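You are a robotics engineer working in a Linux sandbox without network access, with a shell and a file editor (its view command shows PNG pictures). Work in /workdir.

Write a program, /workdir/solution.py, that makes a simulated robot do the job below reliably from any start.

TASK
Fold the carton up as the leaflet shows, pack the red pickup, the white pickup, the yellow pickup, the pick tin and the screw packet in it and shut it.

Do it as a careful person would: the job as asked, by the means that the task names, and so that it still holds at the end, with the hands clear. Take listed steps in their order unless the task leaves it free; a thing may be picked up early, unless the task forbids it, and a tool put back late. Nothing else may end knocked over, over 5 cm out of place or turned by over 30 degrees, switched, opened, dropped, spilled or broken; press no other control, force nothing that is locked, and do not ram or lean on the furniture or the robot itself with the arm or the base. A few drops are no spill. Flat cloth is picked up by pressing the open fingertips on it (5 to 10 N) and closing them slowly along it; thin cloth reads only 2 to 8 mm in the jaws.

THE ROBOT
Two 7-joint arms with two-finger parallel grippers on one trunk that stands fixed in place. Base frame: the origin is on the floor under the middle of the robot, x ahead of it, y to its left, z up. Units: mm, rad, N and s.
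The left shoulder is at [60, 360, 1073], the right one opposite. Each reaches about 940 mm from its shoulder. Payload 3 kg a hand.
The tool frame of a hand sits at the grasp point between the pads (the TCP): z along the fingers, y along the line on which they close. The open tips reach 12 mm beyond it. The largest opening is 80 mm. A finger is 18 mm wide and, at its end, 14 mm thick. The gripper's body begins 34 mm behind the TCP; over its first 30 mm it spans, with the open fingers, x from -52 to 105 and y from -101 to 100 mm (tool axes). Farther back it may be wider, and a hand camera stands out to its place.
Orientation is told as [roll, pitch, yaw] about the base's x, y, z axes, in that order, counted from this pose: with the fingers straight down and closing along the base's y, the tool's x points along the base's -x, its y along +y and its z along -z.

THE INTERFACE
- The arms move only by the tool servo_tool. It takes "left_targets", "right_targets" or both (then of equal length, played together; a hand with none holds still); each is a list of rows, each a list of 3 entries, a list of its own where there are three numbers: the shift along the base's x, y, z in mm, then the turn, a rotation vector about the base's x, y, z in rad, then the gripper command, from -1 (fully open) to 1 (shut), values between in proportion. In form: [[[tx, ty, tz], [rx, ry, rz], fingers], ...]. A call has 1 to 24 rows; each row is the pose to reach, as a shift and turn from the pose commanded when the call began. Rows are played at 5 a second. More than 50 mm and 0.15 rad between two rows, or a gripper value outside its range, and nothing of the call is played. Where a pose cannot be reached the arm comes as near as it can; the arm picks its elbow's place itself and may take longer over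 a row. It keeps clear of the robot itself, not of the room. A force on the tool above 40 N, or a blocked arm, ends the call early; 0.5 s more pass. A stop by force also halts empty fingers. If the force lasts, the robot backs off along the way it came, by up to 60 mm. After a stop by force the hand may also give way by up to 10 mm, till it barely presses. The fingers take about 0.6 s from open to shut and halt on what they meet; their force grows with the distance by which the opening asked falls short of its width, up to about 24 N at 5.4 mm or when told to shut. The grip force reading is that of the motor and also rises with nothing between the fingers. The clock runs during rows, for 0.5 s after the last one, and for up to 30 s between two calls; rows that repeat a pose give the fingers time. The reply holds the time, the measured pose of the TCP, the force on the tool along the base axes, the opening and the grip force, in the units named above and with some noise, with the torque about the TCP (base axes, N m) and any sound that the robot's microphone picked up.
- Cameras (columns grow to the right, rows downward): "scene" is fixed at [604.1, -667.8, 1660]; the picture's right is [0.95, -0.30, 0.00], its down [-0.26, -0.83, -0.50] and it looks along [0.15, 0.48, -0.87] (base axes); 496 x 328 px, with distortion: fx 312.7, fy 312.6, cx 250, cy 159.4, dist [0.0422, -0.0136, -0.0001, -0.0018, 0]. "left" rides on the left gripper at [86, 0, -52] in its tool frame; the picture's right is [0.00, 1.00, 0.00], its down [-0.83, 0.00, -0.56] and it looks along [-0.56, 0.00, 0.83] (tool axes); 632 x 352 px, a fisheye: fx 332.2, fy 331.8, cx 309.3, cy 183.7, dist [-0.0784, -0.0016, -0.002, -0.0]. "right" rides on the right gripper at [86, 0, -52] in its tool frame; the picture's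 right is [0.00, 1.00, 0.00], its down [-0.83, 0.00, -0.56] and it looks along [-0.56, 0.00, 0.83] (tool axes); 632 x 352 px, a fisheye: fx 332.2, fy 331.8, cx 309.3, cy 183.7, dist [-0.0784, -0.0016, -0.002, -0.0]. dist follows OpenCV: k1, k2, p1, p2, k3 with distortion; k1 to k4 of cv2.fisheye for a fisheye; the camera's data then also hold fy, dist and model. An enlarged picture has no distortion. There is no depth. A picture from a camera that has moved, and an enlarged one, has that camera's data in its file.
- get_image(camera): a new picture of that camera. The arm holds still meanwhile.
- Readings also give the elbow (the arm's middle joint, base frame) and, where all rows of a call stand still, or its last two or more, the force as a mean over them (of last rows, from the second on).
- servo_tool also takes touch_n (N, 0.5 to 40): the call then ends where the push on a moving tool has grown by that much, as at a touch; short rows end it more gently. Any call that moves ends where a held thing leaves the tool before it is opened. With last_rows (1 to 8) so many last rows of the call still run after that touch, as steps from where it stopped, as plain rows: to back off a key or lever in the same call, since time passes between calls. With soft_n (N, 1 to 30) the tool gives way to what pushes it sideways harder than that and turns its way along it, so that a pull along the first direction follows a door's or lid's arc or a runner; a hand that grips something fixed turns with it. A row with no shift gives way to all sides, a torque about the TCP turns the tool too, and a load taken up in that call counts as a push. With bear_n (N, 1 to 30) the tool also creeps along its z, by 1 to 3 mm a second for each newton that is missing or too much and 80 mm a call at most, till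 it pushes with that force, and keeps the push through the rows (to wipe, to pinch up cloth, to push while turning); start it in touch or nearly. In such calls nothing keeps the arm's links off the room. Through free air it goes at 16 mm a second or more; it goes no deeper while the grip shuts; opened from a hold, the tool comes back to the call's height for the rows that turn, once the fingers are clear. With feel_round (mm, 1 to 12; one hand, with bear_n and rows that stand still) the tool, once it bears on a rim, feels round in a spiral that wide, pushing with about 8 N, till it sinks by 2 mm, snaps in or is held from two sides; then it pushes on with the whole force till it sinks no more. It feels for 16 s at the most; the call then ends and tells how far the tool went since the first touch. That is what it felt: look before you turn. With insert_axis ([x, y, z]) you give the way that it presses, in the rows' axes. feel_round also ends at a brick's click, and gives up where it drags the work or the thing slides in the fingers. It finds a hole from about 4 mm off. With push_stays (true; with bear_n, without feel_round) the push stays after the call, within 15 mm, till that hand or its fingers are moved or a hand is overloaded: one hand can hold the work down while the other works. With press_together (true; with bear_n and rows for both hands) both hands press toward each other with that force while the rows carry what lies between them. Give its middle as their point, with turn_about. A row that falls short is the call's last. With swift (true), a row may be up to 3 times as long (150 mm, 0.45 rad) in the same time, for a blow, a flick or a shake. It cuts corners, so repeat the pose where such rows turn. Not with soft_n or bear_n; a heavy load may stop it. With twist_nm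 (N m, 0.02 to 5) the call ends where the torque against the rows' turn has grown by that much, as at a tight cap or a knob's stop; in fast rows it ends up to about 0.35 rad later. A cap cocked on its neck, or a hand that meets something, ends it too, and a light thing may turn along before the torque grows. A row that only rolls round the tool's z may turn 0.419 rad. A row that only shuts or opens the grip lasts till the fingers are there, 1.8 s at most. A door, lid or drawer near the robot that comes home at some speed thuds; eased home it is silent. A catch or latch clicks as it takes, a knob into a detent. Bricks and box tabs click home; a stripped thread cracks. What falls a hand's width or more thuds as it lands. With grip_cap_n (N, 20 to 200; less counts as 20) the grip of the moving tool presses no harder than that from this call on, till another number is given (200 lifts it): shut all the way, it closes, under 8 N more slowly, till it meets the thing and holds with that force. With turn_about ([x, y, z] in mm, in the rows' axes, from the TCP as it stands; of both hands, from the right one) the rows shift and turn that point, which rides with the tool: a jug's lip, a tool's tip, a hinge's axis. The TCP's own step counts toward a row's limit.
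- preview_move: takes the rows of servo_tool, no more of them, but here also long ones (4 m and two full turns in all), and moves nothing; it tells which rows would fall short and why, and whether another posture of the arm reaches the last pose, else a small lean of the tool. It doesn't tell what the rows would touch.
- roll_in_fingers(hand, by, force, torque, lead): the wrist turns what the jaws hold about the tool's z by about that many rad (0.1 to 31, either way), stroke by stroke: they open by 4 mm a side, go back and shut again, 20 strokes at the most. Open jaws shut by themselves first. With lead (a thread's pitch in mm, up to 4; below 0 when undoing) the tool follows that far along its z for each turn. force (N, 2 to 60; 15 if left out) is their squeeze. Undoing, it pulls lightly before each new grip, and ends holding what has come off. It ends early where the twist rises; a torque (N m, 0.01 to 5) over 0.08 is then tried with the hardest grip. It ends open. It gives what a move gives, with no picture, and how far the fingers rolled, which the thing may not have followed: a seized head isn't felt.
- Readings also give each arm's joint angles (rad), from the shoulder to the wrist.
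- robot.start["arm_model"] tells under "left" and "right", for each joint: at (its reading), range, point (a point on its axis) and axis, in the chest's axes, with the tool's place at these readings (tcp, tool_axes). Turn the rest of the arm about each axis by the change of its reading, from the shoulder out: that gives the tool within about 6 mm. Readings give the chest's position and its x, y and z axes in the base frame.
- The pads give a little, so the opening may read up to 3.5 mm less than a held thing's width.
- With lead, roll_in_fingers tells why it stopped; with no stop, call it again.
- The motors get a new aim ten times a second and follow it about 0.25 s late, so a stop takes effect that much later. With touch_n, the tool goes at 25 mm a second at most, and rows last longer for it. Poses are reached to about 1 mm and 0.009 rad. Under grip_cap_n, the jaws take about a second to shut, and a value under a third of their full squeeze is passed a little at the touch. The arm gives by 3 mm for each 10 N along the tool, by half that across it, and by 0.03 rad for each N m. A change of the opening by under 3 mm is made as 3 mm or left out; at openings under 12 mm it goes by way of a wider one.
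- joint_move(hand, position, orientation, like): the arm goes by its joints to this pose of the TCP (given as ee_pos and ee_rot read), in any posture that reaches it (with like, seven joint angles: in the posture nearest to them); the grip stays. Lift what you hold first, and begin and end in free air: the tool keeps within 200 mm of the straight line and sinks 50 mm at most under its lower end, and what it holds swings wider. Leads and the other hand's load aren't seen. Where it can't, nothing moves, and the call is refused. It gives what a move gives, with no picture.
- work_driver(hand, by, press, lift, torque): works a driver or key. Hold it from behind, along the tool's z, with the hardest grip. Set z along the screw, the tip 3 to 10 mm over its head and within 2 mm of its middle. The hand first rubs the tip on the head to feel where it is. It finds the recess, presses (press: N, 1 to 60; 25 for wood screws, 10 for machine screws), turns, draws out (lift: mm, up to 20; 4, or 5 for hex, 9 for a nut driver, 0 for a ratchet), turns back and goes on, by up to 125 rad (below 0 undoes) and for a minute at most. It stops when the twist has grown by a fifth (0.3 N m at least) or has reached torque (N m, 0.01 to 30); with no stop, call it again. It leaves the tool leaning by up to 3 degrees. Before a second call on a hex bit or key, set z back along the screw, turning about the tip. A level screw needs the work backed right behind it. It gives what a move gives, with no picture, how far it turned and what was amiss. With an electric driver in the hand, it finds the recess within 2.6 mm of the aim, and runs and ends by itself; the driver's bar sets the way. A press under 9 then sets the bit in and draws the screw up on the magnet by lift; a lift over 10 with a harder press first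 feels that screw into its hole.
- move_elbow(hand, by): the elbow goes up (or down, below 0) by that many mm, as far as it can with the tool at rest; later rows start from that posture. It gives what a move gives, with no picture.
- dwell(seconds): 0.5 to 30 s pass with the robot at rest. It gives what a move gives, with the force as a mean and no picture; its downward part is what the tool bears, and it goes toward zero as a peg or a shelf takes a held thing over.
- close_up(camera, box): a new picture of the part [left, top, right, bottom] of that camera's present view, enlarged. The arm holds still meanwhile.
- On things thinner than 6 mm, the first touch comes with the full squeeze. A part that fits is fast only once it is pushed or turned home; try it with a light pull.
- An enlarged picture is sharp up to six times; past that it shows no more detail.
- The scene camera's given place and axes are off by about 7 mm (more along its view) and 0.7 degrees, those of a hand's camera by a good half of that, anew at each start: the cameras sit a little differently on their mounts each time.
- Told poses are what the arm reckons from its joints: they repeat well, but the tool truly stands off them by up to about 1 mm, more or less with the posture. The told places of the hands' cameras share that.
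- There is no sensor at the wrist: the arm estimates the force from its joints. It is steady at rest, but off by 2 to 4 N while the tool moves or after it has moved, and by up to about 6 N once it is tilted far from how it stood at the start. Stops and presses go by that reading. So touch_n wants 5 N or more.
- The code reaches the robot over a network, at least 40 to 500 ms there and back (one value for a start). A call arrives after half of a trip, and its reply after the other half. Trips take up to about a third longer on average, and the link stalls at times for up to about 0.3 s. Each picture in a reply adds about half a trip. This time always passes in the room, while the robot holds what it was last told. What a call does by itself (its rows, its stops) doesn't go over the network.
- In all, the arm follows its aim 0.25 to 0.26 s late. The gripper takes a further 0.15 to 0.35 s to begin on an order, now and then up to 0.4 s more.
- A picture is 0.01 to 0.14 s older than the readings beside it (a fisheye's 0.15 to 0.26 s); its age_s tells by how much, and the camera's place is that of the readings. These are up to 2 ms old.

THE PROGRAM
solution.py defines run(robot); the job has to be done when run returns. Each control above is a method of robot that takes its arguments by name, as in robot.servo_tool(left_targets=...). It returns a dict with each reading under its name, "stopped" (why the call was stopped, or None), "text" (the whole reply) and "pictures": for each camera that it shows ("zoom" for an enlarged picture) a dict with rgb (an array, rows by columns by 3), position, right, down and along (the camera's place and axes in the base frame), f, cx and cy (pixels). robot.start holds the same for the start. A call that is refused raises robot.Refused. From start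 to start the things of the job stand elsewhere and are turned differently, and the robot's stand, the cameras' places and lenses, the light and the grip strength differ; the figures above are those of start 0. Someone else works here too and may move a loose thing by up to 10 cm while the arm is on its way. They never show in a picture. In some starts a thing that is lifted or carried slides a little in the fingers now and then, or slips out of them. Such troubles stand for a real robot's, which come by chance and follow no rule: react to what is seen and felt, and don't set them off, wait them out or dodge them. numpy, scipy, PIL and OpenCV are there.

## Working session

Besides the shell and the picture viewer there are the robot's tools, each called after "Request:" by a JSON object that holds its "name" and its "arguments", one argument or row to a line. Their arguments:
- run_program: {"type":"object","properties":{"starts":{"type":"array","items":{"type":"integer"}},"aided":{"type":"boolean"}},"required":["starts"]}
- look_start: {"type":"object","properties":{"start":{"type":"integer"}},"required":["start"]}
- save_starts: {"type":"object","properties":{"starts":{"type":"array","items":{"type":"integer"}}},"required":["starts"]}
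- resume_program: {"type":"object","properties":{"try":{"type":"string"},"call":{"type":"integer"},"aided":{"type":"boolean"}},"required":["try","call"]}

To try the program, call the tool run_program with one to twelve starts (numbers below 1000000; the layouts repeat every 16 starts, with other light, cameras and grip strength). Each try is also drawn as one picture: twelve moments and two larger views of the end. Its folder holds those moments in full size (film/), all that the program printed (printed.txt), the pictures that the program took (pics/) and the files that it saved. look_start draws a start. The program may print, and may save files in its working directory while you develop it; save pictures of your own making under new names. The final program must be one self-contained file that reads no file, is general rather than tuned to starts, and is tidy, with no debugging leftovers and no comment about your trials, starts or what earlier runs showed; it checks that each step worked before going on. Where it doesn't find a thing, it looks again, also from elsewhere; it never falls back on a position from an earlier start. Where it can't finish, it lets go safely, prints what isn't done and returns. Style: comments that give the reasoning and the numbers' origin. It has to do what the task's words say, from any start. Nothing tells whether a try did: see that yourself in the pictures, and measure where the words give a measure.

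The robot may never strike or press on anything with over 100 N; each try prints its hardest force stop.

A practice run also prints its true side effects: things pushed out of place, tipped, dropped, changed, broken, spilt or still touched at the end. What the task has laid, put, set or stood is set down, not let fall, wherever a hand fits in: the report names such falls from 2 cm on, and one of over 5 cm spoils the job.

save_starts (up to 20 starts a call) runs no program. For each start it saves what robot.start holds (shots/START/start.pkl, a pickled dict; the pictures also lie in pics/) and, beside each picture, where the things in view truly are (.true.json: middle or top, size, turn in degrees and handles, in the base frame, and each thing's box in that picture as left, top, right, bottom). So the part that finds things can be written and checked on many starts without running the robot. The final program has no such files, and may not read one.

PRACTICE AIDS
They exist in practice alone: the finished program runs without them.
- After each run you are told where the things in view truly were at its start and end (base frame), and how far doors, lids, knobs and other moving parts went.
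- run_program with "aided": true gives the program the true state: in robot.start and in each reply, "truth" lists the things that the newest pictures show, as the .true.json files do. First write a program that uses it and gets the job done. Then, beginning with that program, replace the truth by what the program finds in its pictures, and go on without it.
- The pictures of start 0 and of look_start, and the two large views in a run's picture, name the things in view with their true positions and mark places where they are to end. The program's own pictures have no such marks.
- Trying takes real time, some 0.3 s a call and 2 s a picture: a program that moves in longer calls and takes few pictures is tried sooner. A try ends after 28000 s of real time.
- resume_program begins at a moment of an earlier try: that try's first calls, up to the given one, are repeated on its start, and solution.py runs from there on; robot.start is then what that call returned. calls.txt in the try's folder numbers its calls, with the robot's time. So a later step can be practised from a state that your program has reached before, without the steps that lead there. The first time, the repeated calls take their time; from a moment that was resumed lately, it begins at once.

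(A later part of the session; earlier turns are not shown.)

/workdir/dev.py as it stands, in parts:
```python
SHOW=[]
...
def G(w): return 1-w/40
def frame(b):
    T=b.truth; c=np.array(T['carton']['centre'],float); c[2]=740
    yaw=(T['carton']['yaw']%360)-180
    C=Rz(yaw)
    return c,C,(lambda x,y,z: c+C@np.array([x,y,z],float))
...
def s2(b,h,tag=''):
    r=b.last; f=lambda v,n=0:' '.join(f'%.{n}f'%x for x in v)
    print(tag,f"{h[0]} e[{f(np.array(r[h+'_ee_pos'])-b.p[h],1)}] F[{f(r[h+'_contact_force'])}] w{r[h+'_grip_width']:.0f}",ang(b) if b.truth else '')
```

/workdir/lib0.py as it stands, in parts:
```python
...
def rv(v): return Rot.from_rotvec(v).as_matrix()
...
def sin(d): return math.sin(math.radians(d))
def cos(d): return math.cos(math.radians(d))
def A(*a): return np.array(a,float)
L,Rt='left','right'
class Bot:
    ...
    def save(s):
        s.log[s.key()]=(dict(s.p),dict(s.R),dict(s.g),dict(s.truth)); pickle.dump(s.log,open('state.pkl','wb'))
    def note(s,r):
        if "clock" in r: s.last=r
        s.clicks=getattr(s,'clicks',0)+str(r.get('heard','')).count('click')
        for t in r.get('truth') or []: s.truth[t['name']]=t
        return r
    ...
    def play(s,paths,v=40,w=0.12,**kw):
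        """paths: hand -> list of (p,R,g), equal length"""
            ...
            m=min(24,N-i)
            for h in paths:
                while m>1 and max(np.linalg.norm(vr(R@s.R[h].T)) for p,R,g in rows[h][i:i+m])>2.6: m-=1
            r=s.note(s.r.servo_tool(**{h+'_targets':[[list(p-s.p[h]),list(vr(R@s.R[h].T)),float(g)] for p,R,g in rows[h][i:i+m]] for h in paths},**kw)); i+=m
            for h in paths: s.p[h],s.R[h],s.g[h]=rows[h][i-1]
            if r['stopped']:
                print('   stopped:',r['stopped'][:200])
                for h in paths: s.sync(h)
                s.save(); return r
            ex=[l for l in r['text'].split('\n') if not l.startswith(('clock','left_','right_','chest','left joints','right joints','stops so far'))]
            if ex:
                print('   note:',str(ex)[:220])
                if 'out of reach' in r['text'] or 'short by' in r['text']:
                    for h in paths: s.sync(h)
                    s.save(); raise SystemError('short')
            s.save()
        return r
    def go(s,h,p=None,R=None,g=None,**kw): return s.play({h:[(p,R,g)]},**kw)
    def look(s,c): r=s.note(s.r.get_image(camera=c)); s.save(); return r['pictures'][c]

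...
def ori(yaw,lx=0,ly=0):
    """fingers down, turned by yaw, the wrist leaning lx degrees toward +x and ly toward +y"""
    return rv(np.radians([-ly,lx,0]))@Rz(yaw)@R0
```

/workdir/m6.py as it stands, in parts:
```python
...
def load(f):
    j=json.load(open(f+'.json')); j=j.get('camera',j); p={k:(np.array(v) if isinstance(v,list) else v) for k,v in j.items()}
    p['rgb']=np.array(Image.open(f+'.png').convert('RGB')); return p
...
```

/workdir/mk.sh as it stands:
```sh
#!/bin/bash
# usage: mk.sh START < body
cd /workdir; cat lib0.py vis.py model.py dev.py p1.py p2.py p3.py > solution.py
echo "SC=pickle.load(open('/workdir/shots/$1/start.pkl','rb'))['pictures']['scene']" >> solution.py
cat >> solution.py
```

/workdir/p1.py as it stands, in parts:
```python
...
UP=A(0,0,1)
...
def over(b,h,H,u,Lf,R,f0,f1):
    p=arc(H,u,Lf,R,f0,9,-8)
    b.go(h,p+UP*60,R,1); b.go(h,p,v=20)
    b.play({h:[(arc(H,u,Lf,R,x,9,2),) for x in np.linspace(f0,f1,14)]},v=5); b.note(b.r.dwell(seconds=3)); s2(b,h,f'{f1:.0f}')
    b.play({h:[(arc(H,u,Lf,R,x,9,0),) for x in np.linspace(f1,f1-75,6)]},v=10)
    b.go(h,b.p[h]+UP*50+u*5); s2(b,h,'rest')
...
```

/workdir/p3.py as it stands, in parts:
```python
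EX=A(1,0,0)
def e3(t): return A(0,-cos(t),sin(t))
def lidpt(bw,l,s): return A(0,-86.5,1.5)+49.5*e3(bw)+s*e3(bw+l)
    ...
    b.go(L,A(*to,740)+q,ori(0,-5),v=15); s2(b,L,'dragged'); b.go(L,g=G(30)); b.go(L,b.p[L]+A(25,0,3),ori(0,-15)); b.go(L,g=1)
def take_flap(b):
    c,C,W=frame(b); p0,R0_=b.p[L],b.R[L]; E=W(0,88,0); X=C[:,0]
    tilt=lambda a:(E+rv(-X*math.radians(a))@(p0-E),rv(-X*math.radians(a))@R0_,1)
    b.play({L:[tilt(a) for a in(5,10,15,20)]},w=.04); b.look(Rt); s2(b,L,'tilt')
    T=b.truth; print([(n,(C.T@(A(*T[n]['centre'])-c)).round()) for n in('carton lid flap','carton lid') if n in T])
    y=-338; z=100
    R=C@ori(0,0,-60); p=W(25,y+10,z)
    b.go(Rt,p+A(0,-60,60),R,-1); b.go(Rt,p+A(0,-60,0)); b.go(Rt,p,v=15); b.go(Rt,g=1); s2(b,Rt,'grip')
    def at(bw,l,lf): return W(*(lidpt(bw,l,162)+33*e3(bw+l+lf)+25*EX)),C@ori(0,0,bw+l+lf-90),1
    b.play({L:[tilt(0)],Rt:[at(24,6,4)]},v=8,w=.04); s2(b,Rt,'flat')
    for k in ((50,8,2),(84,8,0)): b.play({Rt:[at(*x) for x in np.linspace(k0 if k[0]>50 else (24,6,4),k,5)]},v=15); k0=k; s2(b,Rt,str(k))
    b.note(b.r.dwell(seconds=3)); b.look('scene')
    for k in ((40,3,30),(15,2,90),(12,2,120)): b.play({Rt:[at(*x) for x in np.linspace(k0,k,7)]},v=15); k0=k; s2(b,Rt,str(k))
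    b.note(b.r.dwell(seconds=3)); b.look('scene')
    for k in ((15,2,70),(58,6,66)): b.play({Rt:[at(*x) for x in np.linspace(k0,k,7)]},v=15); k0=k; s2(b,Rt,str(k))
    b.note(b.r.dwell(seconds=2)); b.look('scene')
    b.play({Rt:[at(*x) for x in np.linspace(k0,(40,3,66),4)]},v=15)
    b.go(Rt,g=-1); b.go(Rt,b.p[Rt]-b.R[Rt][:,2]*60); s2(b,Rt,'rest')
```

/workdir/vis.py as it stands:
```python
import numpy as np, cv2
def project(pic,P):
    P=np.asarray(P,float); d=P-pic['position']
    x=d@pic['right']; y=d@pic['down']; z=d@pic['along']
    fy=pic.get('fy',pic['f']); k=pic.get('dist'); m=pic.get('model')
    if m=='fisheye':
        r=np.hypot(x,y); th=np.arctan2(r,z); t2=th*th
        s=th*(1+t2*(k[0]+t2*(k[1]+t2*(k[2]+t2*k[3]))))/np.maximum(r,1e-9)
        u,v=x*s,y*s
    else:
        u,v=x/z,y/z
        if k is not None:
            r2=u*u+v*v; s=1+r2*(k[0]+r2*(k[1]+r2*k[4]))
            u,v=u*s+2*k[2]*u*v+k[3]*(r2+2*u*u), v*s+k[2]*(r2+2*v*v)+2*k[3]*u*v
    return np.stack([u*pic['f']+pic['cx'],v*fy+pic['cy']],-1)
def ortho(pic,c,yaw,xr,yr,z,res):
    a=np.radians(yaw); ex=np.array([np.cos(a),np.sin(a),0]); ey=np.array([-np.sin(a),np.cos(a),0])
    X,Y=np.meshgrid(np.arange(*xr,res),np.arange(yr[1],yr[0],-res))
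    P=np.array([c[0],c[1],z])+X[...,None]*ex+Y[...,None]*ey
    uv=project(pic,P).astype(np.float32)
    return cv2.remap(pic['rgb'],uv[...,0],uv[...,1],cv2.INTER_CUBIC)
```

```bash
cd /workdir; python3 mont.py 41 '*scene*' : 3 0.9; python3 - <<'E'
import pickle
d=pickle.load(open('runs/041_start15/state.pkl','rb'))
for k,v in list(d.items())[14:]:
    T=v[3]; print(k[0],k[2],[(n[7:],T[n]['centre'],T[n].get('now')) for n in('carton back wall','carton lid','carton lid flap') if n in T])
E
```

```text
runs/041_start15 5
290.8 (663.5, -418.1, 944.5) [('back wall', [639.0, -308.0, 741.0], 0.0), ('lid', [640.0, -364.0, 832.0], 50.0), ('lid flap', [640.0, -407.0, 924.0], -3.3)]
294.1 (663.0, -282.3, 984.8) [('back wall', [639.0, -308.0, 741.0], 0.0), ('lid', [640.0, -307.0, 862.0], 77.5), ('lid flap', [640.0, -284.0, 961.0], -9.9)]
297.8 (663.6, -281.7, 985.3) [('back wall', [639.0, -308.0, 741.0], 0.0), ('lid', [640.0, -306.0, 863.0], 75.0), ('lid flap', [640.0, -283.0, 961.0], -10.1)]
302.7 (663.3, -448.6, 915.8) [('back wall', [639.0, -308.0, 741.0], 0.0), ('lid', [640.0, -384.0, 810.0], 45.3), ('lid flap', [640.0, -441.0, 893.0], 19.6)]
305.2 (663.8, -476.2, 834.1) [('back wall', [639.0, -308.0, 741.0], 0.0), ('lid', [640.0, -410.0, 767.0], 17.9), ('lid flap', [640.0, -483.0, 811.0], 86.9)]
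307.4 (663.9, -464.3, 815.5) [('back wall', [639.0, -308.0, 741.0], 0.0), ('lid', [640.0, -413.0, 762.0], 13.6), ('lid flap', [640.0, -480.0, 797.0], 114.3)]
311.1 (663.9, -464.2, 815.4) [('back wall', [639.0, -308.0, 741.0], 0.0), ('lid', [640.0, -413.0, 762.0], 13.6), ('lid flap', [640.0, -480.0, 797.0], 114.3)]
314.7 (663.7, -487.9, 835.8) [('back wall', [639.0, -308.0, 741.0], 0.0), ('lid', [640.0, -409.0, 766.0], 17.8), ('lid flap', [640.0, -487.0, 811.0], 71.5)]
318.8 (663.3, -359.9, 954.1) [('back wall', [639.0, -308.0, 741.0], 0.0), ('lid', [640.0, -359.0, 844.0], 47.8), ('lid flap', [640.0, -376.0, 935.0], 59.9)]
321.5 (663.2, -359.5, 954.1) [('back wall', [639.0, -308.0, 741.0], 0.0), ('lid', [640.0, -359.0, 844.0], 47.9), ('lid flap', [640.0, -375.0, 935.0], 59.8)]
323.8 (663.6, -427.8, 915.7) [('back wall', [639.0, -308.0, 741.0], 0.0), ('lid', [640.0, -387.0, 813.0], 36.6), ('lid flap', [640.0, -436.0, 892.0], 61.5)]
325.6 (663.8, -428.9, 914.8) [('back wall', [639.0, -308.0, 741.0], 0.0), ('lid', [641.0, -402.0, 787.0], 27.2), ('lid flap', [641.0, -471.0, 850.0], 61.6)]
326.7 (663.1, -409.6, 970.8) [('back wall', [639.0, -308.0, 741.0], 0.0), ('lid', [641.0, -402.0, 787.0], 27.2), ('lid flap', [641.0, -471.0, 849.0], 61.6)]
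```

View /workdir/v/a.png

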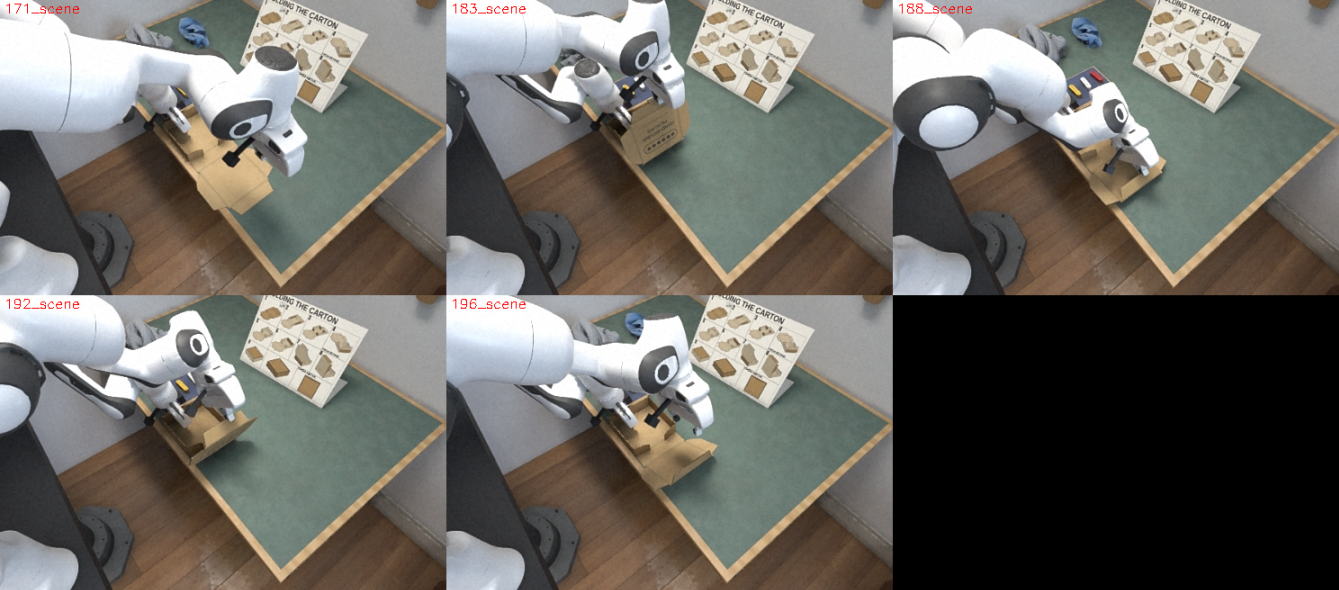

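```bash
cd /workdir; sed -n 123,140p runs/041_start15/calls.txt | tr '\n' ';'
cat >> p3.py <<'E'
def fork(b,h,H,u,n,R,r,t0,t1,gap=12,hold=3):
    """finger A folds the panel about the hinge through H (fingertip level) from u toward n; finger B backs the other panel"""
    def at(t,back=0):
        d=u*cos(t)+n*sin(t); m=-u*sin(t)+n*cos(t)
        K=d*r-m*(1.5+back); ku,kn=K@u,K@n-13.6*np.interp(t,[80,100],[1,0])
        w=kn+1.5+np.interp(t,[100,125],[gap,0])
        return H+u*(ku+9)+n*(kn-w/2)-R[:,2]*12.6,R,G(w)
    p,_,g=at(t0,6); b.go(h,p-R[:,2]*60,R,g); b.go(h,p,v=20)
    b.play({h:[at(t) for t in np.linspace(t0,125,9)]},v=6); s2(b,h,'125')
    b.play({h:[at(t) for t in np.linspace(125,t1,5)[1:]]},v=4)
    b.note(b.r.dwell(seconds=hold)); s2(b,h,'dw')
    b.play({h:[at(t) for t in np.linspace(t1,70,7)[1:]]},v=8); b.go(h,b.p[h]-R[:,2]*60); s2(b,h,'rest')
def bw(b):
    T=b.truth; c,C,W=frame(b); q=C.T@(A(*T['carton lid']['centre'])-c); l=T['carton lid']['now']
    return round(min(np.arange(-10,100),key=lambda a:np.linalg.norm(lidpt(a,l,81)-q)))
E
python3 - <<'E'
s=open('/workdir/p3.py').read()
s=s.replace("s2(b,Rt,str(k))","s2(b,Rt,f'{k} BW{bw(b)}')").replace("(58,6,66)","(58,6,62)").replace("(40,3,66)","(45,3,62)")
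open('/workdir/p3.py','w').write(s)
E
./mk.sh 15 <<'E'
def run(robot):
    b=Bot(robot); SHOW[:]=['RBE','LBE','RS']
    c,C,W=frame(b)
    for sg in(1,-1): fork(b,Rt,W(sg*86.5,-83,22),-C[:,1],-sg*C[:,0],C@ori(90),36,66,158)
    SHOW[:]=['RLW','LLW','LF','L']
    take_flap(b)
E
python3 dry.py 41 134 2>&1 | head
```

```text
123 261.8 s servo_tool;124 265.1 s servo_tool;125 266.5 s servo_tool;126 267.8 s servo_tool;127 269.1 s servo_tool;128 271.2 s servo_tool;129 272.5 s servo_tool;130 273.9 s servo_tool;131 275.2 s servo_tool;132 275.4 s get_image;133 278.6 s servo_tool;134 278.9 s get_image;135 281.5 s servo_tool;136 282.6 s servo_tool;137 284.1 s servo_tool;138 285.8 s servo_tool;139 288.3 s servo_tool;140 290.8 s servo_tool;call 10: clearance (32, 'body', 'box') L[ 615. -103.  770.] R[ 567. -265.  775.]
call 11: clearance (25, 'body', 'box') L[ 615. -103.  770.] R[ 559. -251.  775.]
call 13: clearance (27, 'body', 'box') L[ 615. -103.  770.] R[ 556. -298.  775.]
dry ok 37 calls 61 s
```

```bash
cd /workdir; sed -i 's/C@ori(90),36,66,158/C@ori(90,0,-8),36,66,158/' solution.py; python3 dry.py 41 132 2>&1 | head
```

```text
call 10: clearance (16, 'body', 'box') L[ 615. -114.  770.] R[ 567. -271.  774.]
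call 11: clearance (8, 'body', 'box') L[ 615. -114.  770.] R[ 559. -258.  774.]
call 13: clearance (10, 'body', 'box') L[ 615. -114.  770.] R[ 556. -304.  774.]
dry ok 37 calls 60 s
```

Request:
{"name": "resume_program", "arguments": {
  "try": "041_start15",
  "call": 132,
  "aided": true
}}

```text
start 15: the program ran to its end; ended at 360 s after 37 calls; force stops 0; side effects: px box front is still touched; px box inner is still touched; picture: runs/042_start15/film.png
truly, at the start (base frame, mm): carton middle [699.0, -320.0, 741.0], turned 163.0 degrees; red pickup middle [829.0, 22.0, 758.0], turned -86.0 degrees; carton inside top [699.0, -321.0, 743.0], turned 163.0 degrees; white pickup middle [771.0, 15.0, 758.0], turned -95.0 degrees; yellow pickup middle [713.0, 7.0, 758.0], turned -88.0 degrees; pick tin middle [640.0, 54.0, 757.0], turned -80.0 degrees; screw packet middle [639.0, -26.0, 757.0], turned -96.0 degrees; grey t-shirt middle [715.0, 306.0, 781.0], its own corners (two of the hem, then the upper outer ends) [[579.0, 350.0, 742.0], [715.0, 324.0, 741.0], [629.0, 229.0, 743.0], [645.0, 384.0, 741.0]], the middle of its top edge [854.0, 297.0, 749.0], 13% lying open; packing board middle [724.0, 13.0, 744.0], turned -90.0 degrees; carton right back ear middle [560.0, -393.0, 741.0], turned to 0.0 degrees (shut 90.0, open 0.0); carton right side middle [593.0, -287.0, 741.0], turned to 0.0 degrees (shut 90.0, open 0.0); carton right lid wing middle [538.0, -501.0, 741.0], turned to 0.0 degrees (shut 90.0, open 0.0); carton right front ear middle [626.0, -179.0, 741.0], turned to -0.0 degrees (shut 90.0, open 0.0); carton back wall middle [666.0, -426.0, 741.0], turned to -0.0 degrees (shut 90.0, open 0.0); carton inner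 wall middle [748.0, -160.0, 741.0], turned to 0.0 degrees (shut 90.0, open 0.0); carton lid middle [635.0, -527.0, 741.0], turned to -0.0 degrees (shut 90.0, open 0.0)
truly, at the end (base frame, mm): carton middle [640.0, -197.0, 742.0], turned -180.0 degrees; red pickup middle [829.0, 22.0, 758.0], turned -86.0 degrees; carton inside top [640.0, -198.0, 743.0], turned -180.0 degrees; white pickup middle [771.0, 15.0, 758.0], turned -95.0 degrees; yellow pickup middle [713.0, 7.0, 758.0], turned -88.0 degrees; screw packet middle [639.0, -26.0, 757.0], turned -96.0 degrees; carton inner wall middle [639.0, -116.0, 767.0], turned to 92.7 degrees (shut 90.0, open 0.0); carton front wall middle [639.0, -110.0, 766.0], turned to 89.5 degrees (shut 90.0, open 0.0); carton right front ear middle [582.0, -114.0, 766.0], turned to 89.6 degrees (shut 90.0, open 0.0); carton wall top middle [639.0, -113.0, 791.0], turned to 87.9 degrees (shut 90.0, open 0.0); carton left front ear middle [696.0, -113.0, 765.0], turned to 89.6 degrees (shut 90.0, open 0.0); carton right side middle [553.0, -197.0, 766.0], turned to 90.4 degrees (shut 90.0, open 0.0); carton left side middle [726.0, -196.0, 766.0], turned to 91.4 degrees (shut 90.0, open 0.0); carton right back ear middle [581.0, -279.0, 766.0], turned to 92.9 degrees (shut 90.0, open 0.0); carton lid flap middle [641.0, -479.0, 839.0], turned to 57.9 degrees (shut 90.0, open 0.0); packing board middle [724.0, 13.0, 744.0], turned -90.0 degrees
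truly, parts that move: carton right back ear turns from 90 (shut) to 0 (open) degrees: 0 at the start, 0 to 159.7 on the way, 92.9 at the end; carton right side turns from 90 (shut) to 0 (open) degrees: 0 at the start, 0 to 90.5 on the way, 90.4 at the end; carton right lid wing turns from 90 (shut) to 0 (open) degrees: 0 at the start, 0 to 0 on the way, 0 at the end; carton right front ear turns from 90 (shut) to 0 (open) degrees: -0 at the start, -0 to 90 on the way, 89.6 at the end; carton back wall turns from 90 (shut) to 0 (open) degrees: -0 at the start, -2.1 to -0 on the way, -2.1 at the end; carton inner wall turns from 90 (shut) to 0 (open) degrees: 0 at the start, 0 to 92.7 on the way, 92.7 at the end; carton lid turns from 90 (shut) to 0 (open) degrees: -0 at the start, -3.7 to 55.9 on the way, 22.6 at the end; carton wall top turns from 90 (shut) to 0 (open) degrees: 88.4 at the start, 87.9 to 88.8 on the way, 87.9 at the end
state from 041_start15
125 r e[-0.2 -0.3 -0.2] F[-2 -3 -0] w32 LBE=124 RBE=80 RS=89 | 639 -197 742 y180 t0
dw r e[-0.3 0.4 0.5] F[2 -4 -1] w15 LBE=160 RBE=80 RS=89 | 639 -197 742 y180 t0
rest r e[-0.2 0.5 -0.4] F[-1 -1 -2] w34 LBE=93 RBE=80 RS=89 | 640 -197 742 y-180 t0
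125 r e[-0.3 0.5 -0.7] F[0 -2 1] w32 LBE=93 RBE=127 RS=89 | 639 -197 742 y-180 t0
dw r e[-0.4 0.0 -0.3] F[-1 -2 -1] w17 LBE=93 RBE=160 RS=90 | 639 -197 742 y180 t0
rest r e[-0.8 0.2 -0.3] F[0 -0 -2] w34 LBE=93 RBE=93 RS=90 | 639 -197 742 y-180 t0
tilt l e[0.8 0.1 0.2] F[2 1 0] w9  | 640 -192 770 y-180 t19
[('carton lid', array([   2., -201.,   96.]))]
grip r e[-0.9 0.7 -0.5] F[-0 0 2] w3 L=-4 LF=15 | 640 -191 769 y-180 t18
flat r e[-0.5 -4.0 1.5] F[-0 -7 3] w2 L=26 LF=2 | 641 -193 741 y-180 t0
(50, 8, 2) BW17 r e[-0.4 -0.0 -0.3] F[-0 -1 0] w2 L=50 LF=-4 | 640 -197 743 y-180 t1
(84, 8, 0) BW46 r e[-0.4 -1.0 -0.4] F[-1 -2 -1] w2 L=56 LF=-7 | 640 -197 744 y-180 t2
(40, 3, 30) BW8 r e[-0.8 -0.2 0.2] F[-2 1 3] w2 L=44 LF=19 | 640 -197 742 y-180 t0
(15, 2, 90) BW0 r e[-0.7 0.5 -0.2] F[-0 -0 0] w2 L=18 LF=88 | 640 -197 742 y-180 t0
(12, 2, 120) BW1 r e[-0.4 1.5 0.7] F[-2 3 -3] w2 L=13 LF=114 | 639 -199 742 y-180 t0
(15, 2, 70) BW0 r e[-0.9 -0.2 0.1] F[-1 -2 -1] w2 L=17 LF=72 | 640 -196 742 y-180 t0
(58, 6, 62) BW28 r e[-1.1 -0.2 -0.4] F[1 -0 -5] w2 L=41 LF=58 | 640 -197 744 y-180 t1
rest r e[-0.9 0.7 -0.3] F[-2 1 -3] w80 L=23 LF=58 | 640 -197 742 y-180 t0
```

```bash
cd /workdir; ls v; grep -l "close_up" runs/*/solution.py | head -3; ls runs/002_*/pics runs/003_*/pics | head -30
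```

```text
a.png
all0.png
all1.png
b.png
runs/002_start5/solution.py
runs/004_start5/solution.py
runs/005_start5/solution.py
runs/002_start5/pics:
000_left.json
000_left.png
000_right.json
000_right.png
000_scene.json
000_scene.png
001_zoom.json
001_zoom.png
002_zoom.json
002_zoom.png
003_zoom.json
003_zoom.png
004_zoom.json
004_zoom.png
005_zoom.json
005_zoom.png
006_zoom.json
006_zoom.png
007_zoom.json
007_zoom.png
008_zoom.json
008_zoom.png

runs/003_start14/pics:
000_left.json
000_left.png
000_right.json
000_right.png
000_scene.json
```

```bash
cd /workdir; python3 mont.py 2 '*zoom*' : 4 0.6
```

```text
runs/002_start5 8
```

View /workdir/v/a.png

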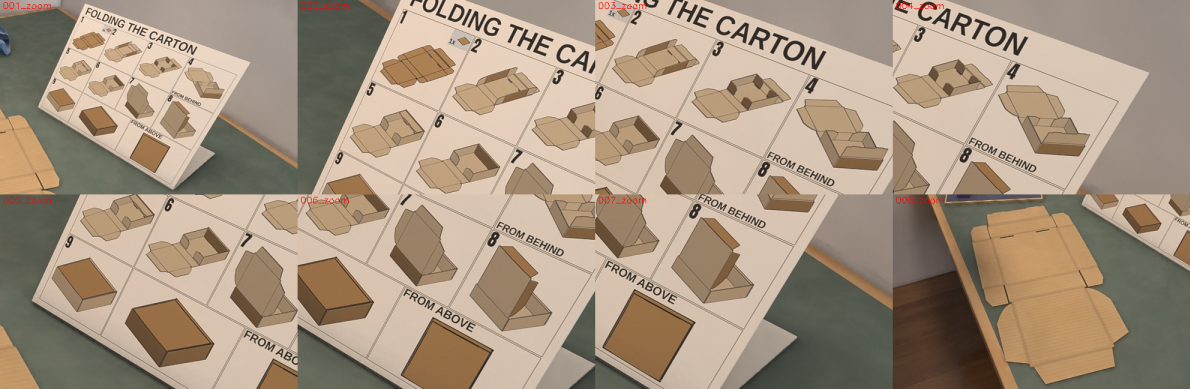

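```bash
cd /workdir; python3 - <<'E'
s=open('/workdir/p3.py').read()
s=s.replace("H+u*(ku+9)+n*(kn-w/2)","H+u*(ku+9*(1-abs(R[:,2]@u)))+n*(kn-w/2)").replace("y=-338; z=100","y=-316; z=122").replace("np.linspace(t1,70,7)","np.linspace(t1,80,7)")
s+='''def back_up(b):
    c,C,W=frame(b); R=C@ori(90,0,-45); o=R@A(-9,0,12.6)
    at=lambda y,z:(W(20,y,z)-o,R,1)
    b.go(Rt,*at(-330,150)); b.go(Rt,*at(-310,48))
    b.play({Rt:[at(*k) for k in((-262,52),(-234,111),(-179,154),(-128,165))]},v=15); s2(b,Rt,f'up BW{bw(b)}')
    for k in((-112,110),(-102,70),(-96,44),(-87,44)): b.go(Rt,*at(*k),v=8); s2(b,Rt,f'{k} BW{bw(b)}')
    b.note(b.r.dwell(seconds=3)); b.look('scene')
    b.play({Rt:[at(*k) for k in((-130,44),(-260,60),(-300,120))]},v=20); s2(b,Rt,f'rest BW{bw(b)}')
def lid_frame(b):
    c,C,W=frame(b); a=bw(b); l=b.truth['carton lid']['now']; t=a+l
    return C,t,C@e3(t),C@e3(t+90),(lambda x,s:W(*(lidpt(a,l,s)+x*EX)))
def wing(b,sg):
    C,t,e,n,P=lid_frame(b); u=sg*C[:,0]; H=P(sg*82,131); h=Rt
    def at(a,r=33): return H+(u*cos(a)+n*sin(a))*r+e*12.6,C@ori(90-sg*(90-a),0,t-90)
    p,R=at(0); b.go(h,p+e*70,R,G(60)); b.go(h,p,v=20); b.go(h,g=1); s2(b,h,'grip')
    b.play({h:[at(a) for a in np.linspace(0,130,14)]},w=.1); b.note(b.r.dwell(seconds=2)); s2(b,h,f'130 BW{bw(b)}')
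    b.play({h:[at(a) for a in np.linspace(130,72,7)]},w=.1); b.go(h,g=G(20)); b.go(h,b.p[h]+e*60); s2(b,h,f'rest BW{bw(b)}')
    C,t,e,n,P=lid_frame(b)
    fork(b,h,P(sg*82,131),u,n,C@ori(90+sg*90,0,t-90),32,62,156)
def flap2(b):
    C,t,e,n,P=lid_frame(b)
    fork(b,Rt,P(0,162),e,n,C@ori(0,0,t-90),34,50,162)
'''
open('/workdir/p3.py','w').write(s)
E
./mk.sh 15 <<'E'
def run(robot):
    b=Bot(robot); SHOW[:]=['RLW','LLW','LF','L']
    back_up(b); flap2(b); b.look('scene')
    wing(b,1); b.look('scene'); wing(b,-1); b.look('scene')
E
python3 dry.py 42 169 2>&1 | head
```

```text
call 28: right short 5 at [ 753. -514.  839.] q4 0.94 q7 -3.63
dry ok 52 calls 86 s
```

Request:
{"name": "resume_program", "arguments": {
  "try": "042_start15",
  "call": 169,
  "aided": true
}}

```text
start 15: the program ran to its end; ended at 476 s after 52 calls; force stops 1, the hardest at 42 N; side effects: px box front is still touched; px box inner is still touched; picture: runs/043_start15/film.png
truly, at the start (base frame, mm): carton middle [699.0, -320.0, 741.0], turned 163.0 degrees; red pickup middle [829.0, 22.0, 758.0], turned -86.0 degrees; carton inside top [699.0, -321.0, 743.0], turned 163.0 degrees; white pickup middle [771.0, 15.0, 758.0], turned -95.0 degrees; yellow pickup middle [713.0, 7.0, 758.0], turned -88.0 degrees; pick tin middle [640.0, 54.0, 757.0], turned -80.0 degrees; screw packet middle [639.0, -26.0, 757.0], turned -96.0 degrees; grey t-shirt middle [715.0, 306.0, 781.0], its own corners (two of the hem, then the upper outer ends) [[579.0, 350.0, 742.0], [715.0, 324.0, 741.0], [629.0, 229.0, 743.0], [645.0, 384.0, 741.0]], the middle of its top edge [854.0, 297.0, 749.0], 13% lying open; packing board middle [724.0, 13.0, 744.0], turned -90.0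 degrees; carton right back ear middle [560.0, -393.0, 741.0], turned to 0.0 degrees (shut 90.0, open 0.0); carton right side middle [593.0, -287.0, 741.0], turned to 0.0 degrees (shut 90.0, open 0.0); carton right lid wing middle [538.0, -501.0, 741.0], turned to 0.0 degrees (shut 90.0, open 0.0); carton right front ear middle [626.0, -179.0, 741.0], turned to -0.0 degrees (shut 90.0, open 0.0); carton back wall middle [666.0, -426.0, 741.0], turned to -0.0 degrees (shut 90.0, open 0.0); carton inner wall middle [748.0, -160.0, 741.0], turned to 0.0 degrees (shut 90.0, open 0.0); carton lid middle [635.0, -527.0, 741.0], turned to -0.0 degrees (shut 90.0, open 0.0)
truly, at the end (base frame, mm): carton middle [641.0, -197.0, 742.0], turned -179.0 degrees; red pickup middle [829.0, 22.0, 758.0], turned -86.0 degrees; carton inside top [641.0, -198.0, 743.0], turned -179.0 degrees; white pickup middle [771.0, 15.0, 758.0], turned -95.0 degrees; yellow pickup middle [713.0, 7.0, 758.0], turned -88.0 degrees; pick tin middle [640.0, 54.0, 757.0], turned -80.0 degrees; screw packet middle [639.0, -26.0, 757.0], turned -96.0 degrees; carton inner wall middle [640.0, -116.0, 767.0], turned to 92.6 degrees (shut 90.0, open 0.0); carton front wall middle [640.0, -110.0, 767.0], turned to 89.5 degrees (shut 90.0, open 0.0); carton right front ear middle [583.0, -114.0, 766.0], turned to 89.6 degrees (shut 90.0, open 0.0); carton wall top middle [640.0, -113.0, 791.0], turned to 87.9 degrees (shut 90.0, open 0.0); carton right side middle [555.0, -198.0, 766.0], turned to 90.2 degrees (shut 90.0, open 0.0); carton lid flap middle [644.0, -427.0, 903.0], turned to -25.1 degrees (shut 90.0, open 0.0); carton right lid wing middle [555.0, -358.0, 831.0], turned to 71.8 degrees (shut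 90.0, open 0.0); carton left side middle [727.0, -195.0, 766.0], turned to 91.2 degrees (shut 90.0, open 0.0); carton lid middle [644.0, -371.0, 820.0], turned to 53.6 degrees (shut 90.0, open 0.0)
truly, parts that move: carton right back ear turns from 90 (shut) to 0 (open) degrees: 0 at the start, 0 to 159.7 on the way, 92.9 at the end; carton right side turns from 90 (shut) to 0 (open) degrees: 0 at the start, 0 to 90.5 on the way, 90.2 at the end; carton right lid wing turns from 90 (shut) to 0 (open) degrees: 0 at the start, -0.7 to 127.9 on the way, 71.8 at the end; carton right front ear turns from 90 (shut) to 0 (open) degrees: -0 at the start, -0 to 90 on the way, 89.6 at the end; carton back wall turns from 90 (shut) to 0 (open) degrees: -0 at the start, -2.1 to 45 on the way, 22.3 at the end; carton inner wall turns from 90 (shut) to 0 (open) degrees: 0 at the start, 0 to 92.7 on the way, 92.6 at the end; carton lid turns from 90 (shut) to 0 (open) degrees: -0 at the start, -3.7 to 110.8 on the way, 53.6 at the end; carton front wall turns from 90 (shut) to 0 (open) degrees: 89.5 at the start, 89.5 to 90.5 on the way, 89.5 at the end
state from 042_start15
up BW34 r e[-0.9 0.2 -0.3] F[1 1 0] w0 L=56 LF=65 | 640 -197 742 y-180 t0
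(-112, 110) BW39 r e[-0.7 0.3 0.1] F[-2 -3 3] w0 L=61 LF=65 | 640 -196 742 y-180 t0
(-102, 70) BW45 r e[-0.6 -0.5 0.3] F[-2 -2 4] w0 L=74 LF=65 | 640 -196 741 y-179 t0
(-96, 44) BW22 r e[1.0 -6.1 4.6] F[-0 -11 13] w0 L=111 LF=65 | 641 -193 741 y-179 t0
(-87, 44) BW22 r e[2.3 -11.8 4.8] F[1 -21 13] w0 L=110 LF=65 | 642 -190 741 y-179 t0
rest BW15 r e[-0.7 0.2 -0.1] F[-2 1 -0] w0 L=60 LF=29 | 640 -197 742 y-180 t0
125 r e[-0.5 -2.1 5.9] F[-5 -5 16] w31 L=76 LF=93 | 640 -197 742 y-179 t0
   stopped: stopped in row 6 (right hand): the force on the tool passed its limit at 42 N (the readings are from after the stop); the commanded pose is now the measured one
dw r e[0.0 0.2 0.0] F[-2 -1 6] w13 L=76 LF=91 | 641 -197 742 y-179 t0
rest r e[-0.6 0.6 -2.7] F[-2 1 -2] w34 L=58 LF=63 | 641 -197 742 y-179 t0
grip r e[-0.9 1.0 -1.6] F[-1 -1 1] w2 L=57 LF=63 | 641 -197 742 y-179 t0
130 BW5 r e[0.3 0.9 -1.9] F[2 -1 1] w2 LLW=128 L=59 LF=-66 | 643 -196 743 y-178 t1
rest BW5 r e[-0.5 0.9 -2.0] F[-2 1 -2] w20 LLW=72 L=57 LF=-12 | 641 -197 742 y-179 t1
125 r e[-0.1 1.1 -1.5] F[5 -1 1] w28 LLW=90 L=75 LF=-59 | 635 -198 742 y177 t0
dw r e[0.8 -0.1 0.2] F[6 -2 5] w16 LLW=93 L=72 LF=-55 | 631 -199 742 y175 t0
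rest r e[-0.8 1.9 -2.2] F[-1 1 0] w31 LLW=72 L=72 LF=-12 | 640 -197 742 y-179 t0
grip r e[-0.3 1.9 -2.3] F[-1 0 -0] w3 LLW=72 L=62 LF=-29 | 640 -197 742 y-179 t0
130 BW7 r e[-1.1 1.9 -1.9] F[-4 -2 -0] w3 LLW=72 L=64 LF=-80 RLW=128 | 641 -196 742 y-180 t0
rest BW7 r e[0.0 1.9 -2.5] F[-1 1 -1] w20 LLW=72 L=58 LF=-25 RLW=71 | 640 -197 742 y-179 t0
125 r e[-1.0 1.5 -2.3] F[-6 -1 0] w29 LLW=72 L=59 LF=-25 RLW=97 | 645 -195 742 y-176 t0
dw r e[-1.0 1.0 -2.2] F[-4 0 0] w18 LLW=72 L=60 LF=-32 RLW=108 | 648 -194 742 y-174 t1
rest r e[-1.0 1.3 -1.8] F[-0 1 -1] w31 LLW=72 L=56 LF=-25 RLW=72 | 641 -197 742 y-179 t0
```

```bash
cd /workdir
python3 - <<'E'
s=open('/workdir/p3.py').read()
i=s.index('def take_flap'); j=s.index('def fork(')
s=s[:i]+'''def tilter(b):
    c,C,W=frame(b); p0,R0_=b.p[L],b.R[L]; E=W(0,88,0); X=C[:,0]
    return lambda a:(E+rv(-X*math.radians(a))@(p0-E),rv(-X*math.radians(a))@R0_,1)
def take_flap(b):
    c,C,W=frame(b); tilt=tilter(b)
    b.play({L:[tilt(a) for a in(5,10,15,20)]},w=.04)
    R=C@ori(0,0,-60); p=W(25,-310,124)
    b.go(Rt,p+A(0,-70,60),R,-1); b.go(Rt,p+A(0,-70,0)); b.go(Rt,p,v=15); b.go(Rt,g=1); s2(b,Rt,'grip')
    def at(bw,l,lf): return W(*(lidpt(bw,l,162)+34*e3(bw+l+lf)+25*EX)),C@ori(0,0,bw+l+lf-90),1
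    k0=(8,8,24); b.play({L:[tilt(0)],Rt:[at(*k0)]},v=8,w=.04); s2(b,Rt,'flat')
    for k in ((3,3,90),(3,3,124)): b.play({Rt:[at(*x) for x in np.linspace(k0,k,7)]},v=15); k0=k; s2(b,Rt,f'{k} BW{bw(b)}')
    b.note(b.r.dwell(seconds=3))
    b.play({Rt:[at(*x) for x in np.linspace(k0,(0,2,68),7)]},v=15)
    b.go(Rt,g=G(20)); b.go(Rt,b.p[Rt]-b.R[Rt][:,2]*50); s2(b,Rt,'rest')
    over(b,Rt,W(0,-298,0),-C[:,1],42,C@ori(90),58,163)
'''+s[j:]
i=s.index('def back_up'); j=s.index('def lid_frame')
s=s[:i]+'''def lid_up(b):
    c,C,W=frame(b); tilt=tilter(b); R=C@ori(90,0,-45); o=R@A(-9,0,12.6)
    at=lambda y,z:(W(20,y,z)-o,R,1)
    b.go(Rt,*at(-360,110)); b.go(Rt,*at(-360,60))
    b.play({L:[tilt(a) for a in(5,10,15,20)]},w=.04); b.go(Rt,*at(-266,85),v=20); s2(b,Rt,'under')
    b.play({L:[tilt(0)],Rt:[at(-252,100)]},v=8,w=.04); s2(b,Rt,f'flat BW{bw(b)}')
    b.play({Rt:[at(*k) for k in((-215,135),(-179,160),(-140,176))]},v=15); b.note(b.r.dwell(seconds=2)); s2(b,Rt,f'up BW{bw(b)}')
    b.play({Rt:[at(*k) for k in((-230,135),(-320,110))]},v=25); s2(b,Rt,f'rest BW{bw(b)}')
def back_up(b):
    c,C,W=frame(b); R=C@ori(90,0,-27); o=R@A(-9,0,12.6)
    at=lambda y,z:(W(20,y,z)-o,R,1)
    b.go(Rt,*at(-320,100)); b.go(Rt,*at(-320,16))
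    for k in((-200,16),(-150,16),(-125,18),(-112,24),(-100,34),(-87,40)): b.go(Rt,*at(*k),v=8); s2(b,Rt,f'{k} BW{bw(b)}')
    b.note(b.r.dwell(seconds=3)); b.look('scene')
    b.play({Rt:[at(*k) for k in((-112,30),(-230,30),(-250,200))]},v=20); s2(b,Rt,f'rest BW{bw(b)}')
def press(b,F=26):
    c,C,W=frame(b); p=W(-10,83.5,7.9+12.6)
    b.go(L,g=G(20)); b.go(L,p+UP*8,C@ori(0),v=5); b.go(L,g=G(13)); b.go(L,p-UP*F*.6,v=2); b.go(L,g=1); s2(b,L,'clamp')
'''+s[j:]
open('/workdir/p3.py','w').write(s)
E
sed -n 133,146p runs/042_start15/calls.txt | tr '\n' ';'
./mk.sh 15 <<'E'
def run(robot):
    b=Bot(robot); SHOW[:]=['RLW','LLW','LF','L']
    take_flap(b); lid_up(b); press(b); back_up(b); b.look('scene')
E
python3 dry.py 42 146 2>&1 | head
```

```text
133 279.0 s servo_tool;134 280.4 s servo_tool;135 282.9 s servo_tool;136 284.8 s servo_tool;137 288.5 s dwell;138 291.2 s servo_tool;139 292.3 s servo_tool;140 294.1 s servo_tool;141 295.4 s servo_tool;142 298.0 s servo_tool;143 299.9 s servo_tool;144 303.6 s dwell;145 306.4 s servo_tool;146 307.6 s servo_tool;dry ok 43 calls 72 s
```

Request:
{"name": "resume_program", "arguments": {
  "try": "042_start15",
  "call": 146,
  "aided": true
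}}

```text
start 15: the program ran to its end; ended at 401 s after 43 calls; force stops 7, the hardest at 48 N; side effects: px box front is still touched; px box inner is still touched; px box lid is still touched; px box flap is still touched; px box roll is still touched; picture: runs/044_start15/film.png
truly, at the start (base frame, mm): carton middle [699.0, -320.0, 741.0], turned 163.0 degrees; red pickup middle [829.0, 22.0, 758.0], turned -86.0 degrees; carton inside top [699.0, -321.0, 743.0], turned 163.0 degrees; white pickup middle [771.0, 15.0, 758.0], turned -95.0 degrees; yellow pickup middle [713.0, 7.0, 758.0], turned -88.0 degrees; pick tin middle [640.0, 54.0, 757.0], turned -80.0 degrees; screw packet middle [639.0, -26.0, 757.0], turned -96.0 degrees; grey t-shirt middle [715.0, 306.0, 781.0], its own corners (two of the hem, then the upper outer ends) [[579.0, 350.0, 742.0], [715.0, 324.0, 741.0], [629.0, 229.0, 743.0], [645.0, 384.0, 741.0]], the middle of its top edge [854.0, 297.0, 749.0], 13% lying open; packing board middle [724.0, 13.0, 744.0], turned -90.0 degrees; carton right back ear middle [560.0, -393.0, 741.0], turned to 0.0 degrees (shut 90.0, open 0.0); carton right side middle [593.0, -287.0, 741.0], turned to 0.0 degrees (shut 90.0, open 0.0); carton right lid wing middle [538.0, -501.0, 741.0], turned to 0.0 degrees (shut 90.0, open 0.0); carton right front ear middle [626.0, -179.0, 741.0], turned to -0.0 degrees (shut 90.0, open 0.0); carton back wall middle [666.0, -426.0, 741.0], turned to -0.0 degrees (shut 90.0, open 0.0); carton inner wall middle [748.0, -160.0, 741.0], turned to 0.0 degrees (shut 90.0, open 0.0); carton lid middle [635.0, -527.0, 741.0], turned to -0.0 degrees (shut 90.0, open 0.0)
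truly, at the end (base frame, mm): carton middle [649.0, -167.0, 741.0], turned -180.0 degrees; red pickup middle [832.0, 24.0, 758.0], turned -88.0 degrees; white pickup middle [773.0, 18.0, 758.0], turned -97.0 degrees; yellow pickup middle [715.0, 13.0, 758.0], turned -90.0 degrees; pick tin middle [643.0, 61.0, 757.0], turned -82.0 degrees; screw packet middle [640.0, -19.0, 757.0], turned -98.0 degrees; carton front wall middle [649.0, -80.0, 766.0], turned to 90.3 degrees (shut 90.0, open 0.0); carton inner wall middle [649.0, -87.0, 766.0], turned to 89.5 degrees (shut 90.0, open 0.0); carton lid middle [649.0, -324.0, 820.0], turned to 74.1 degrees (shut 90.0, open 0.0); carton wall top middle [649.0, -84.0, 790.0], turned to 91.1 degrees (shut 90.0, open 0.0); carton right front ear middle [591.0, -83.0, 766.0], turned to 89.8 degrees (shut 90.0, open 0.0); carton back wall middle [649.0, -278.0, 742.0], turned to 0.3 degrees (shut 90.0, open 0.0); carton left lid wing middle [750.0, -325.0, 824.0], turned to 1.4 degrees (shut 90.0, open 0.0); carton right side middle [562.0, -167.0, 766.0], turned to 90.4 degrees (shut 90.0, open 0.0); carton right lid wing middle [548.0, -325.0, 823.0], turned to 0.0 degrees (shut 90.0, open 0.0); packing board middle [726.0, 18.0, 744.0], turned -92.0 degrees
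truly, parts that move: carton right back ear turns from 90 (shut) to 0 (open) degrees: 0 at the start, 0 to 159.7 on the way, 92.9 at the end; carton right side turns from 90 (shut) to 0 (open) degrees: 0 at the start, 0 to 90.5 on the way, 90.4 at the end; carton right lid wing turns from 90 (shut) to 0 (open) degrees: 0 at the start, 0 to 0 on the way, 0 at the end; carton right front ear turns from 90 (shut) to 0 (open) degrees: -0 at the start, -0 to 90.1 on the way, 89.8 at the end; carton back wall turns from 90 (shut) to 0 (open) degrees: -0 at the start, -2.1 to 2.2 on the way, 0.3 at the end; carton inner wall turns from 90 (shut) to 0 (open) degrees: 0 at the start, 0 to 92.3 on the way, 89.5 at the end; carton lid turns from 90 (shut) to 0 (open) degrees: -0 at the start, -3.2 to 76.2 on the way, 74.1 at the end; carton front wall turns from 90 (shut) to 0 (open) degrees: 89.5 at the start, 89.4 to 90.6 on the way, 90.3 at the end
] w3 L=5 LF=88 | 640 -196 742 y-180 t0
(3, 3, 124) BW2 r e[-0.9 -0.8 0.3] F[1 -7 -1] w3 L=5 LF=123 | 640 -196 741 y180 t0
rest r e[-0.5 0.4 -0.8] F[0 -1 -2] w20 LF=68 | 640 -197 742 y-180 t0
163 r e[-0.5 0.1 0.6] F[-0 -1 5] w0 LF=165 | 640 -196 741 y-180 t0
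rest r e[-1.4 0.1 -0.5] F[-2 -0 -2] w0 LF=95 | 640 -197 742 y-180 t0
under r e[-0.8 -0.1 0.2] F[-1 -2 -0] w0 LF=95 | 640 -192 770 y-180 t19
flat BW23 r e[-0.6 -0.3 -0.3] F[-1 -2 0] w0 L=13 LF=95 | 640 -196 744 y-180 t2
up BW65 r e[-0.8 0.1 -0.5] F[1 -2 -0] w0 L=11 LF=95 | 640 -197 743 y-180 t1
rest BW22 r e[-0.1 0.4 -0.3] F[-2 0 2] w0 LF=95 | 640 -197 742 y180 t0
clamp l e[2.1 -1.7 13.6] F[-5 4 25] w9 L=-2 LF=95 | 640 -199 742 y180 t0
   stopped: stopped in row 15 (right hand): the force on the tool passed its limit at 42 N (the readings are from after the stop); the commanded pose is now the measured one
(-200, 16) BW2 r e[0.0 0.0 0.0] F[-0 -1 3] w10 L=36 LF=172 | 645 -192 742 y-180 t0
   stopped: stopped in row 7 (right hand): the force on the tool passed its limit at 44 N (the readings are from after the stop); the commanded pose is now the measured one
(-150, 16) BW2 r e[0.0 0.0 0.0] F[-0 1 4] w0 L=44 LF=172 | 646 -186 741 y-180 t0
   stopped: stopped in row 8 (right hand): the force on the tool passed its limit at 48 N (the readings are from after the stop); the commanded pose is now the measured one
(-125, 18) BW2 r e[0.0 0.0 0.0] F[2 1 3] w0 LLW=4 L=51 LF=172 | 647 -180 742 y-180 t0
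   stopped: stopped in row 6 (right hand): the force on the tool passed its limit at 45 N (the readings are from after the stop); the commanded pose is now the measured one
(-112, 24) BW1 r e[0.0 0.0 0.0] F[2 -1 4] w0 LLW=4 L=58 LF=171 | 648 -177 741 y-180 t0
   stopped: stopped in row 6 (right hand): the force on the tool passed its limit at 40 N (the readings are from after the stop); the commanded pose is now the measured one
(-100, 34) BW1 r e[0.0 0.0 0.0] F[-0 -2 4] w0 LLW=2 L=66 LF=168 | 647 -175 741 y180 t0
   stopped: stopped in row 8 (right hand): the force on the tool passed its limit at 44 N (the readings are from after the stop); the commanded pose is now the measured one
(-87, 40) BW1 r e[0.0 0.0 0.0] F[1 -0 4] w0 LLW=1 L=76 LF=172 | 648 -167 742 y180 t0
   stopped: stopped in row 3 (right hand): the force on the tool passed its limit at 47 N (the readings are from after the stop); the commanded pose is now the measured one
rest BW1 r e[0.0 0.0 0.0] F[-1 -1 2] w0 LLW=1 L=74 LF=172 | 649 -167 742 y-180 t0
```

```bash
cd /workdir
head -4 runs/044_start15/printed.txt; sed -n 147,178p runs/044_start15/calls.txt | cut -d' ' -f1,2,4 | tr '\n' ';'
python3 - <<'E'
s=open('/workdir/lib0.py').read()
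s=s.replace("s.save(); return r\n            ex=","s.save()\n                if 'limit' in r['stopped'] and not getattr(s,'bear',0): raise SystemExit('force')\n                return r\n            ex=")
open('/workdir/lib0.py','w').write(s)
s=open('/workdir/p3.py').read()
i=s.index("    b.play({Rt:[at(*k) for k in((-215,135)"); j=s.index('def press')
s=s[:i]+'''def back_up(b):
    c,C,W=frame(b); R=C@ori(90,0,-45); o=R@A(-9,0,12.6)
    at=lambda q:(W(*q+20*EX)-o,R,1)
    for k in((35,8),(55,8),(75,10),(88,14),(90,28)):
        b.go(Rt,*at(lidpt(*k,145)-1.5*e3(sum(k)+90)),v=12); s2(b,Rt,f'{k} BW{bw(b)}')
    b.note(b.r.dwell(seconds=3)); b.look('scene')
    b.play({Rt:[at(lidpt(*k,145)) for k in((85,10),(65,5),(45,3),(28,3))]},v=20); s2(b,Rt,f'rest BW{bw(b)}')
    b.go(Rt,b.p[Rt]-R[:,2]*50); b.go(Rt,b.p[Rt]+UP*110)
'''+s[j:]
i=s.index("    C,t,e,n,P=lid_frame(b)\n    fork(b,h,P(sg*82"); j=s.index('def flap2')
s=s[:i]+'''def wing2(b,sg,F=158):
    c,C,W=frame(b); u=sg*C[:,0]; h=Rt; a0=bw(b); t0=a0+b.truth['carton lid']['now']
    def at(a,t,back=0):
        r=np.interp(a,[70,120],[35,30])
        PA=r*A(cos(a),sin(a))+(1.5+back)*A(sin(a),-cos(a)); PB=A(min(-20,PA[0]),-1.5)
        d=PA-PB; w=np.linalg.norm(d); al=math.degrees(math.atan2(*d))
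        M=(PA+PB)/2+9*A(cos(al),-sin(al)); a1=a0+(t-t0)*.6
        return W(*(lidpt(a1,t-a1,143)+sg*82*EX))+u*M[0]+C@e3(t+90)*M[1],C@ori(90+sg*(90-al),0,t-90),G(w)
    p,R,g=at(60,t0-8,4); b.go(h,p-R[:,2]*50,R,g); b.go(h,p,v=20); t=t0+25
    b.go(h,*at(60,t,4),v=15); s2(b,h,f'pre BW{bw(b)}')
    for k in((60,90),(90,120),(120,F)): b.play({h:[at(a,t) for a in np.linspace(*k,5)[1:]]},v=5); s2(b,h,f'{k[1]}')
    b.note(b.r.dwell(seconds=3))
    b.play({h:[at(130,t),at(110,t),at(85,t,3),at(85,t0,3)]},v=12); b.go(h,b.p[h]-b.R[h][:,2]*50); s2(b,h,f'rest BW{bw(b)}')
'''
open('/workdir/p3.py','w').write(s)
E
./mk.sh 15 <<'E'
def run(robot):
    b=Bot(robot); SHOW[:]=['RLW','LLW','LF','L']
    back_up(b); press(b)
    for sg in(1,-1): wing(b,sg); wing2(b,sg); b.look('scene')
E
```

```text
state from 042_start15
grip r e[0.0 1.0 0.0] F[-1 -1 0] w3 LF=15 | 640 -192 770 y-180 t19
flat r e[-0.2 1.6 -0.1] F[-3 3 3] w3 L=9 LF=22 | 639 -197 742 y-180 t1
(3, 3, 90) BW2 r e[-0.7 -0.0 0.5] F[-1 -3 1] w3 L=5 LF=88 | 640 -196 742 y-180 t0
147 310.7 servo_tool;148 314.4 servo_tool;149 315.5 servo_tool;150 317.2 servo_tool;151 318.7 servo_tool;152 321.2 servo_tool;153 324.6 servo_tool;154 326.8 servo_tool;155 330.5 dwell;156 333.9 servo_tool;157 335.2 servo_tool;158 336.3 servo_tool;159 339.9 servo_tool;160 341.1 servo_tool;161 345.6 servo_tool;162 349.4 dwell;163 351.3 servo_tool;164 352.4 servo_tool;165 354.5 servo_tool;166 355.6 servo_tool;167 358.7 servo_tool;168 360.4 servo_tool;169 362.9 servo_tool;170 365.6 servo_tool;171 368.3 dwell;172 370.6 servo_tool;173 371.9 servo_tool;174 373.4 servo_tool;175 374.6 servo_tool;176 377.6 servo_tool;177 379.0 servo_tool;178 380.4 servo_tool;
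```

```bash
cd /workdir; python3 dry.py 44 169 2>&1 | head -5
```

```text
dry ok 53 calls 82 s
```

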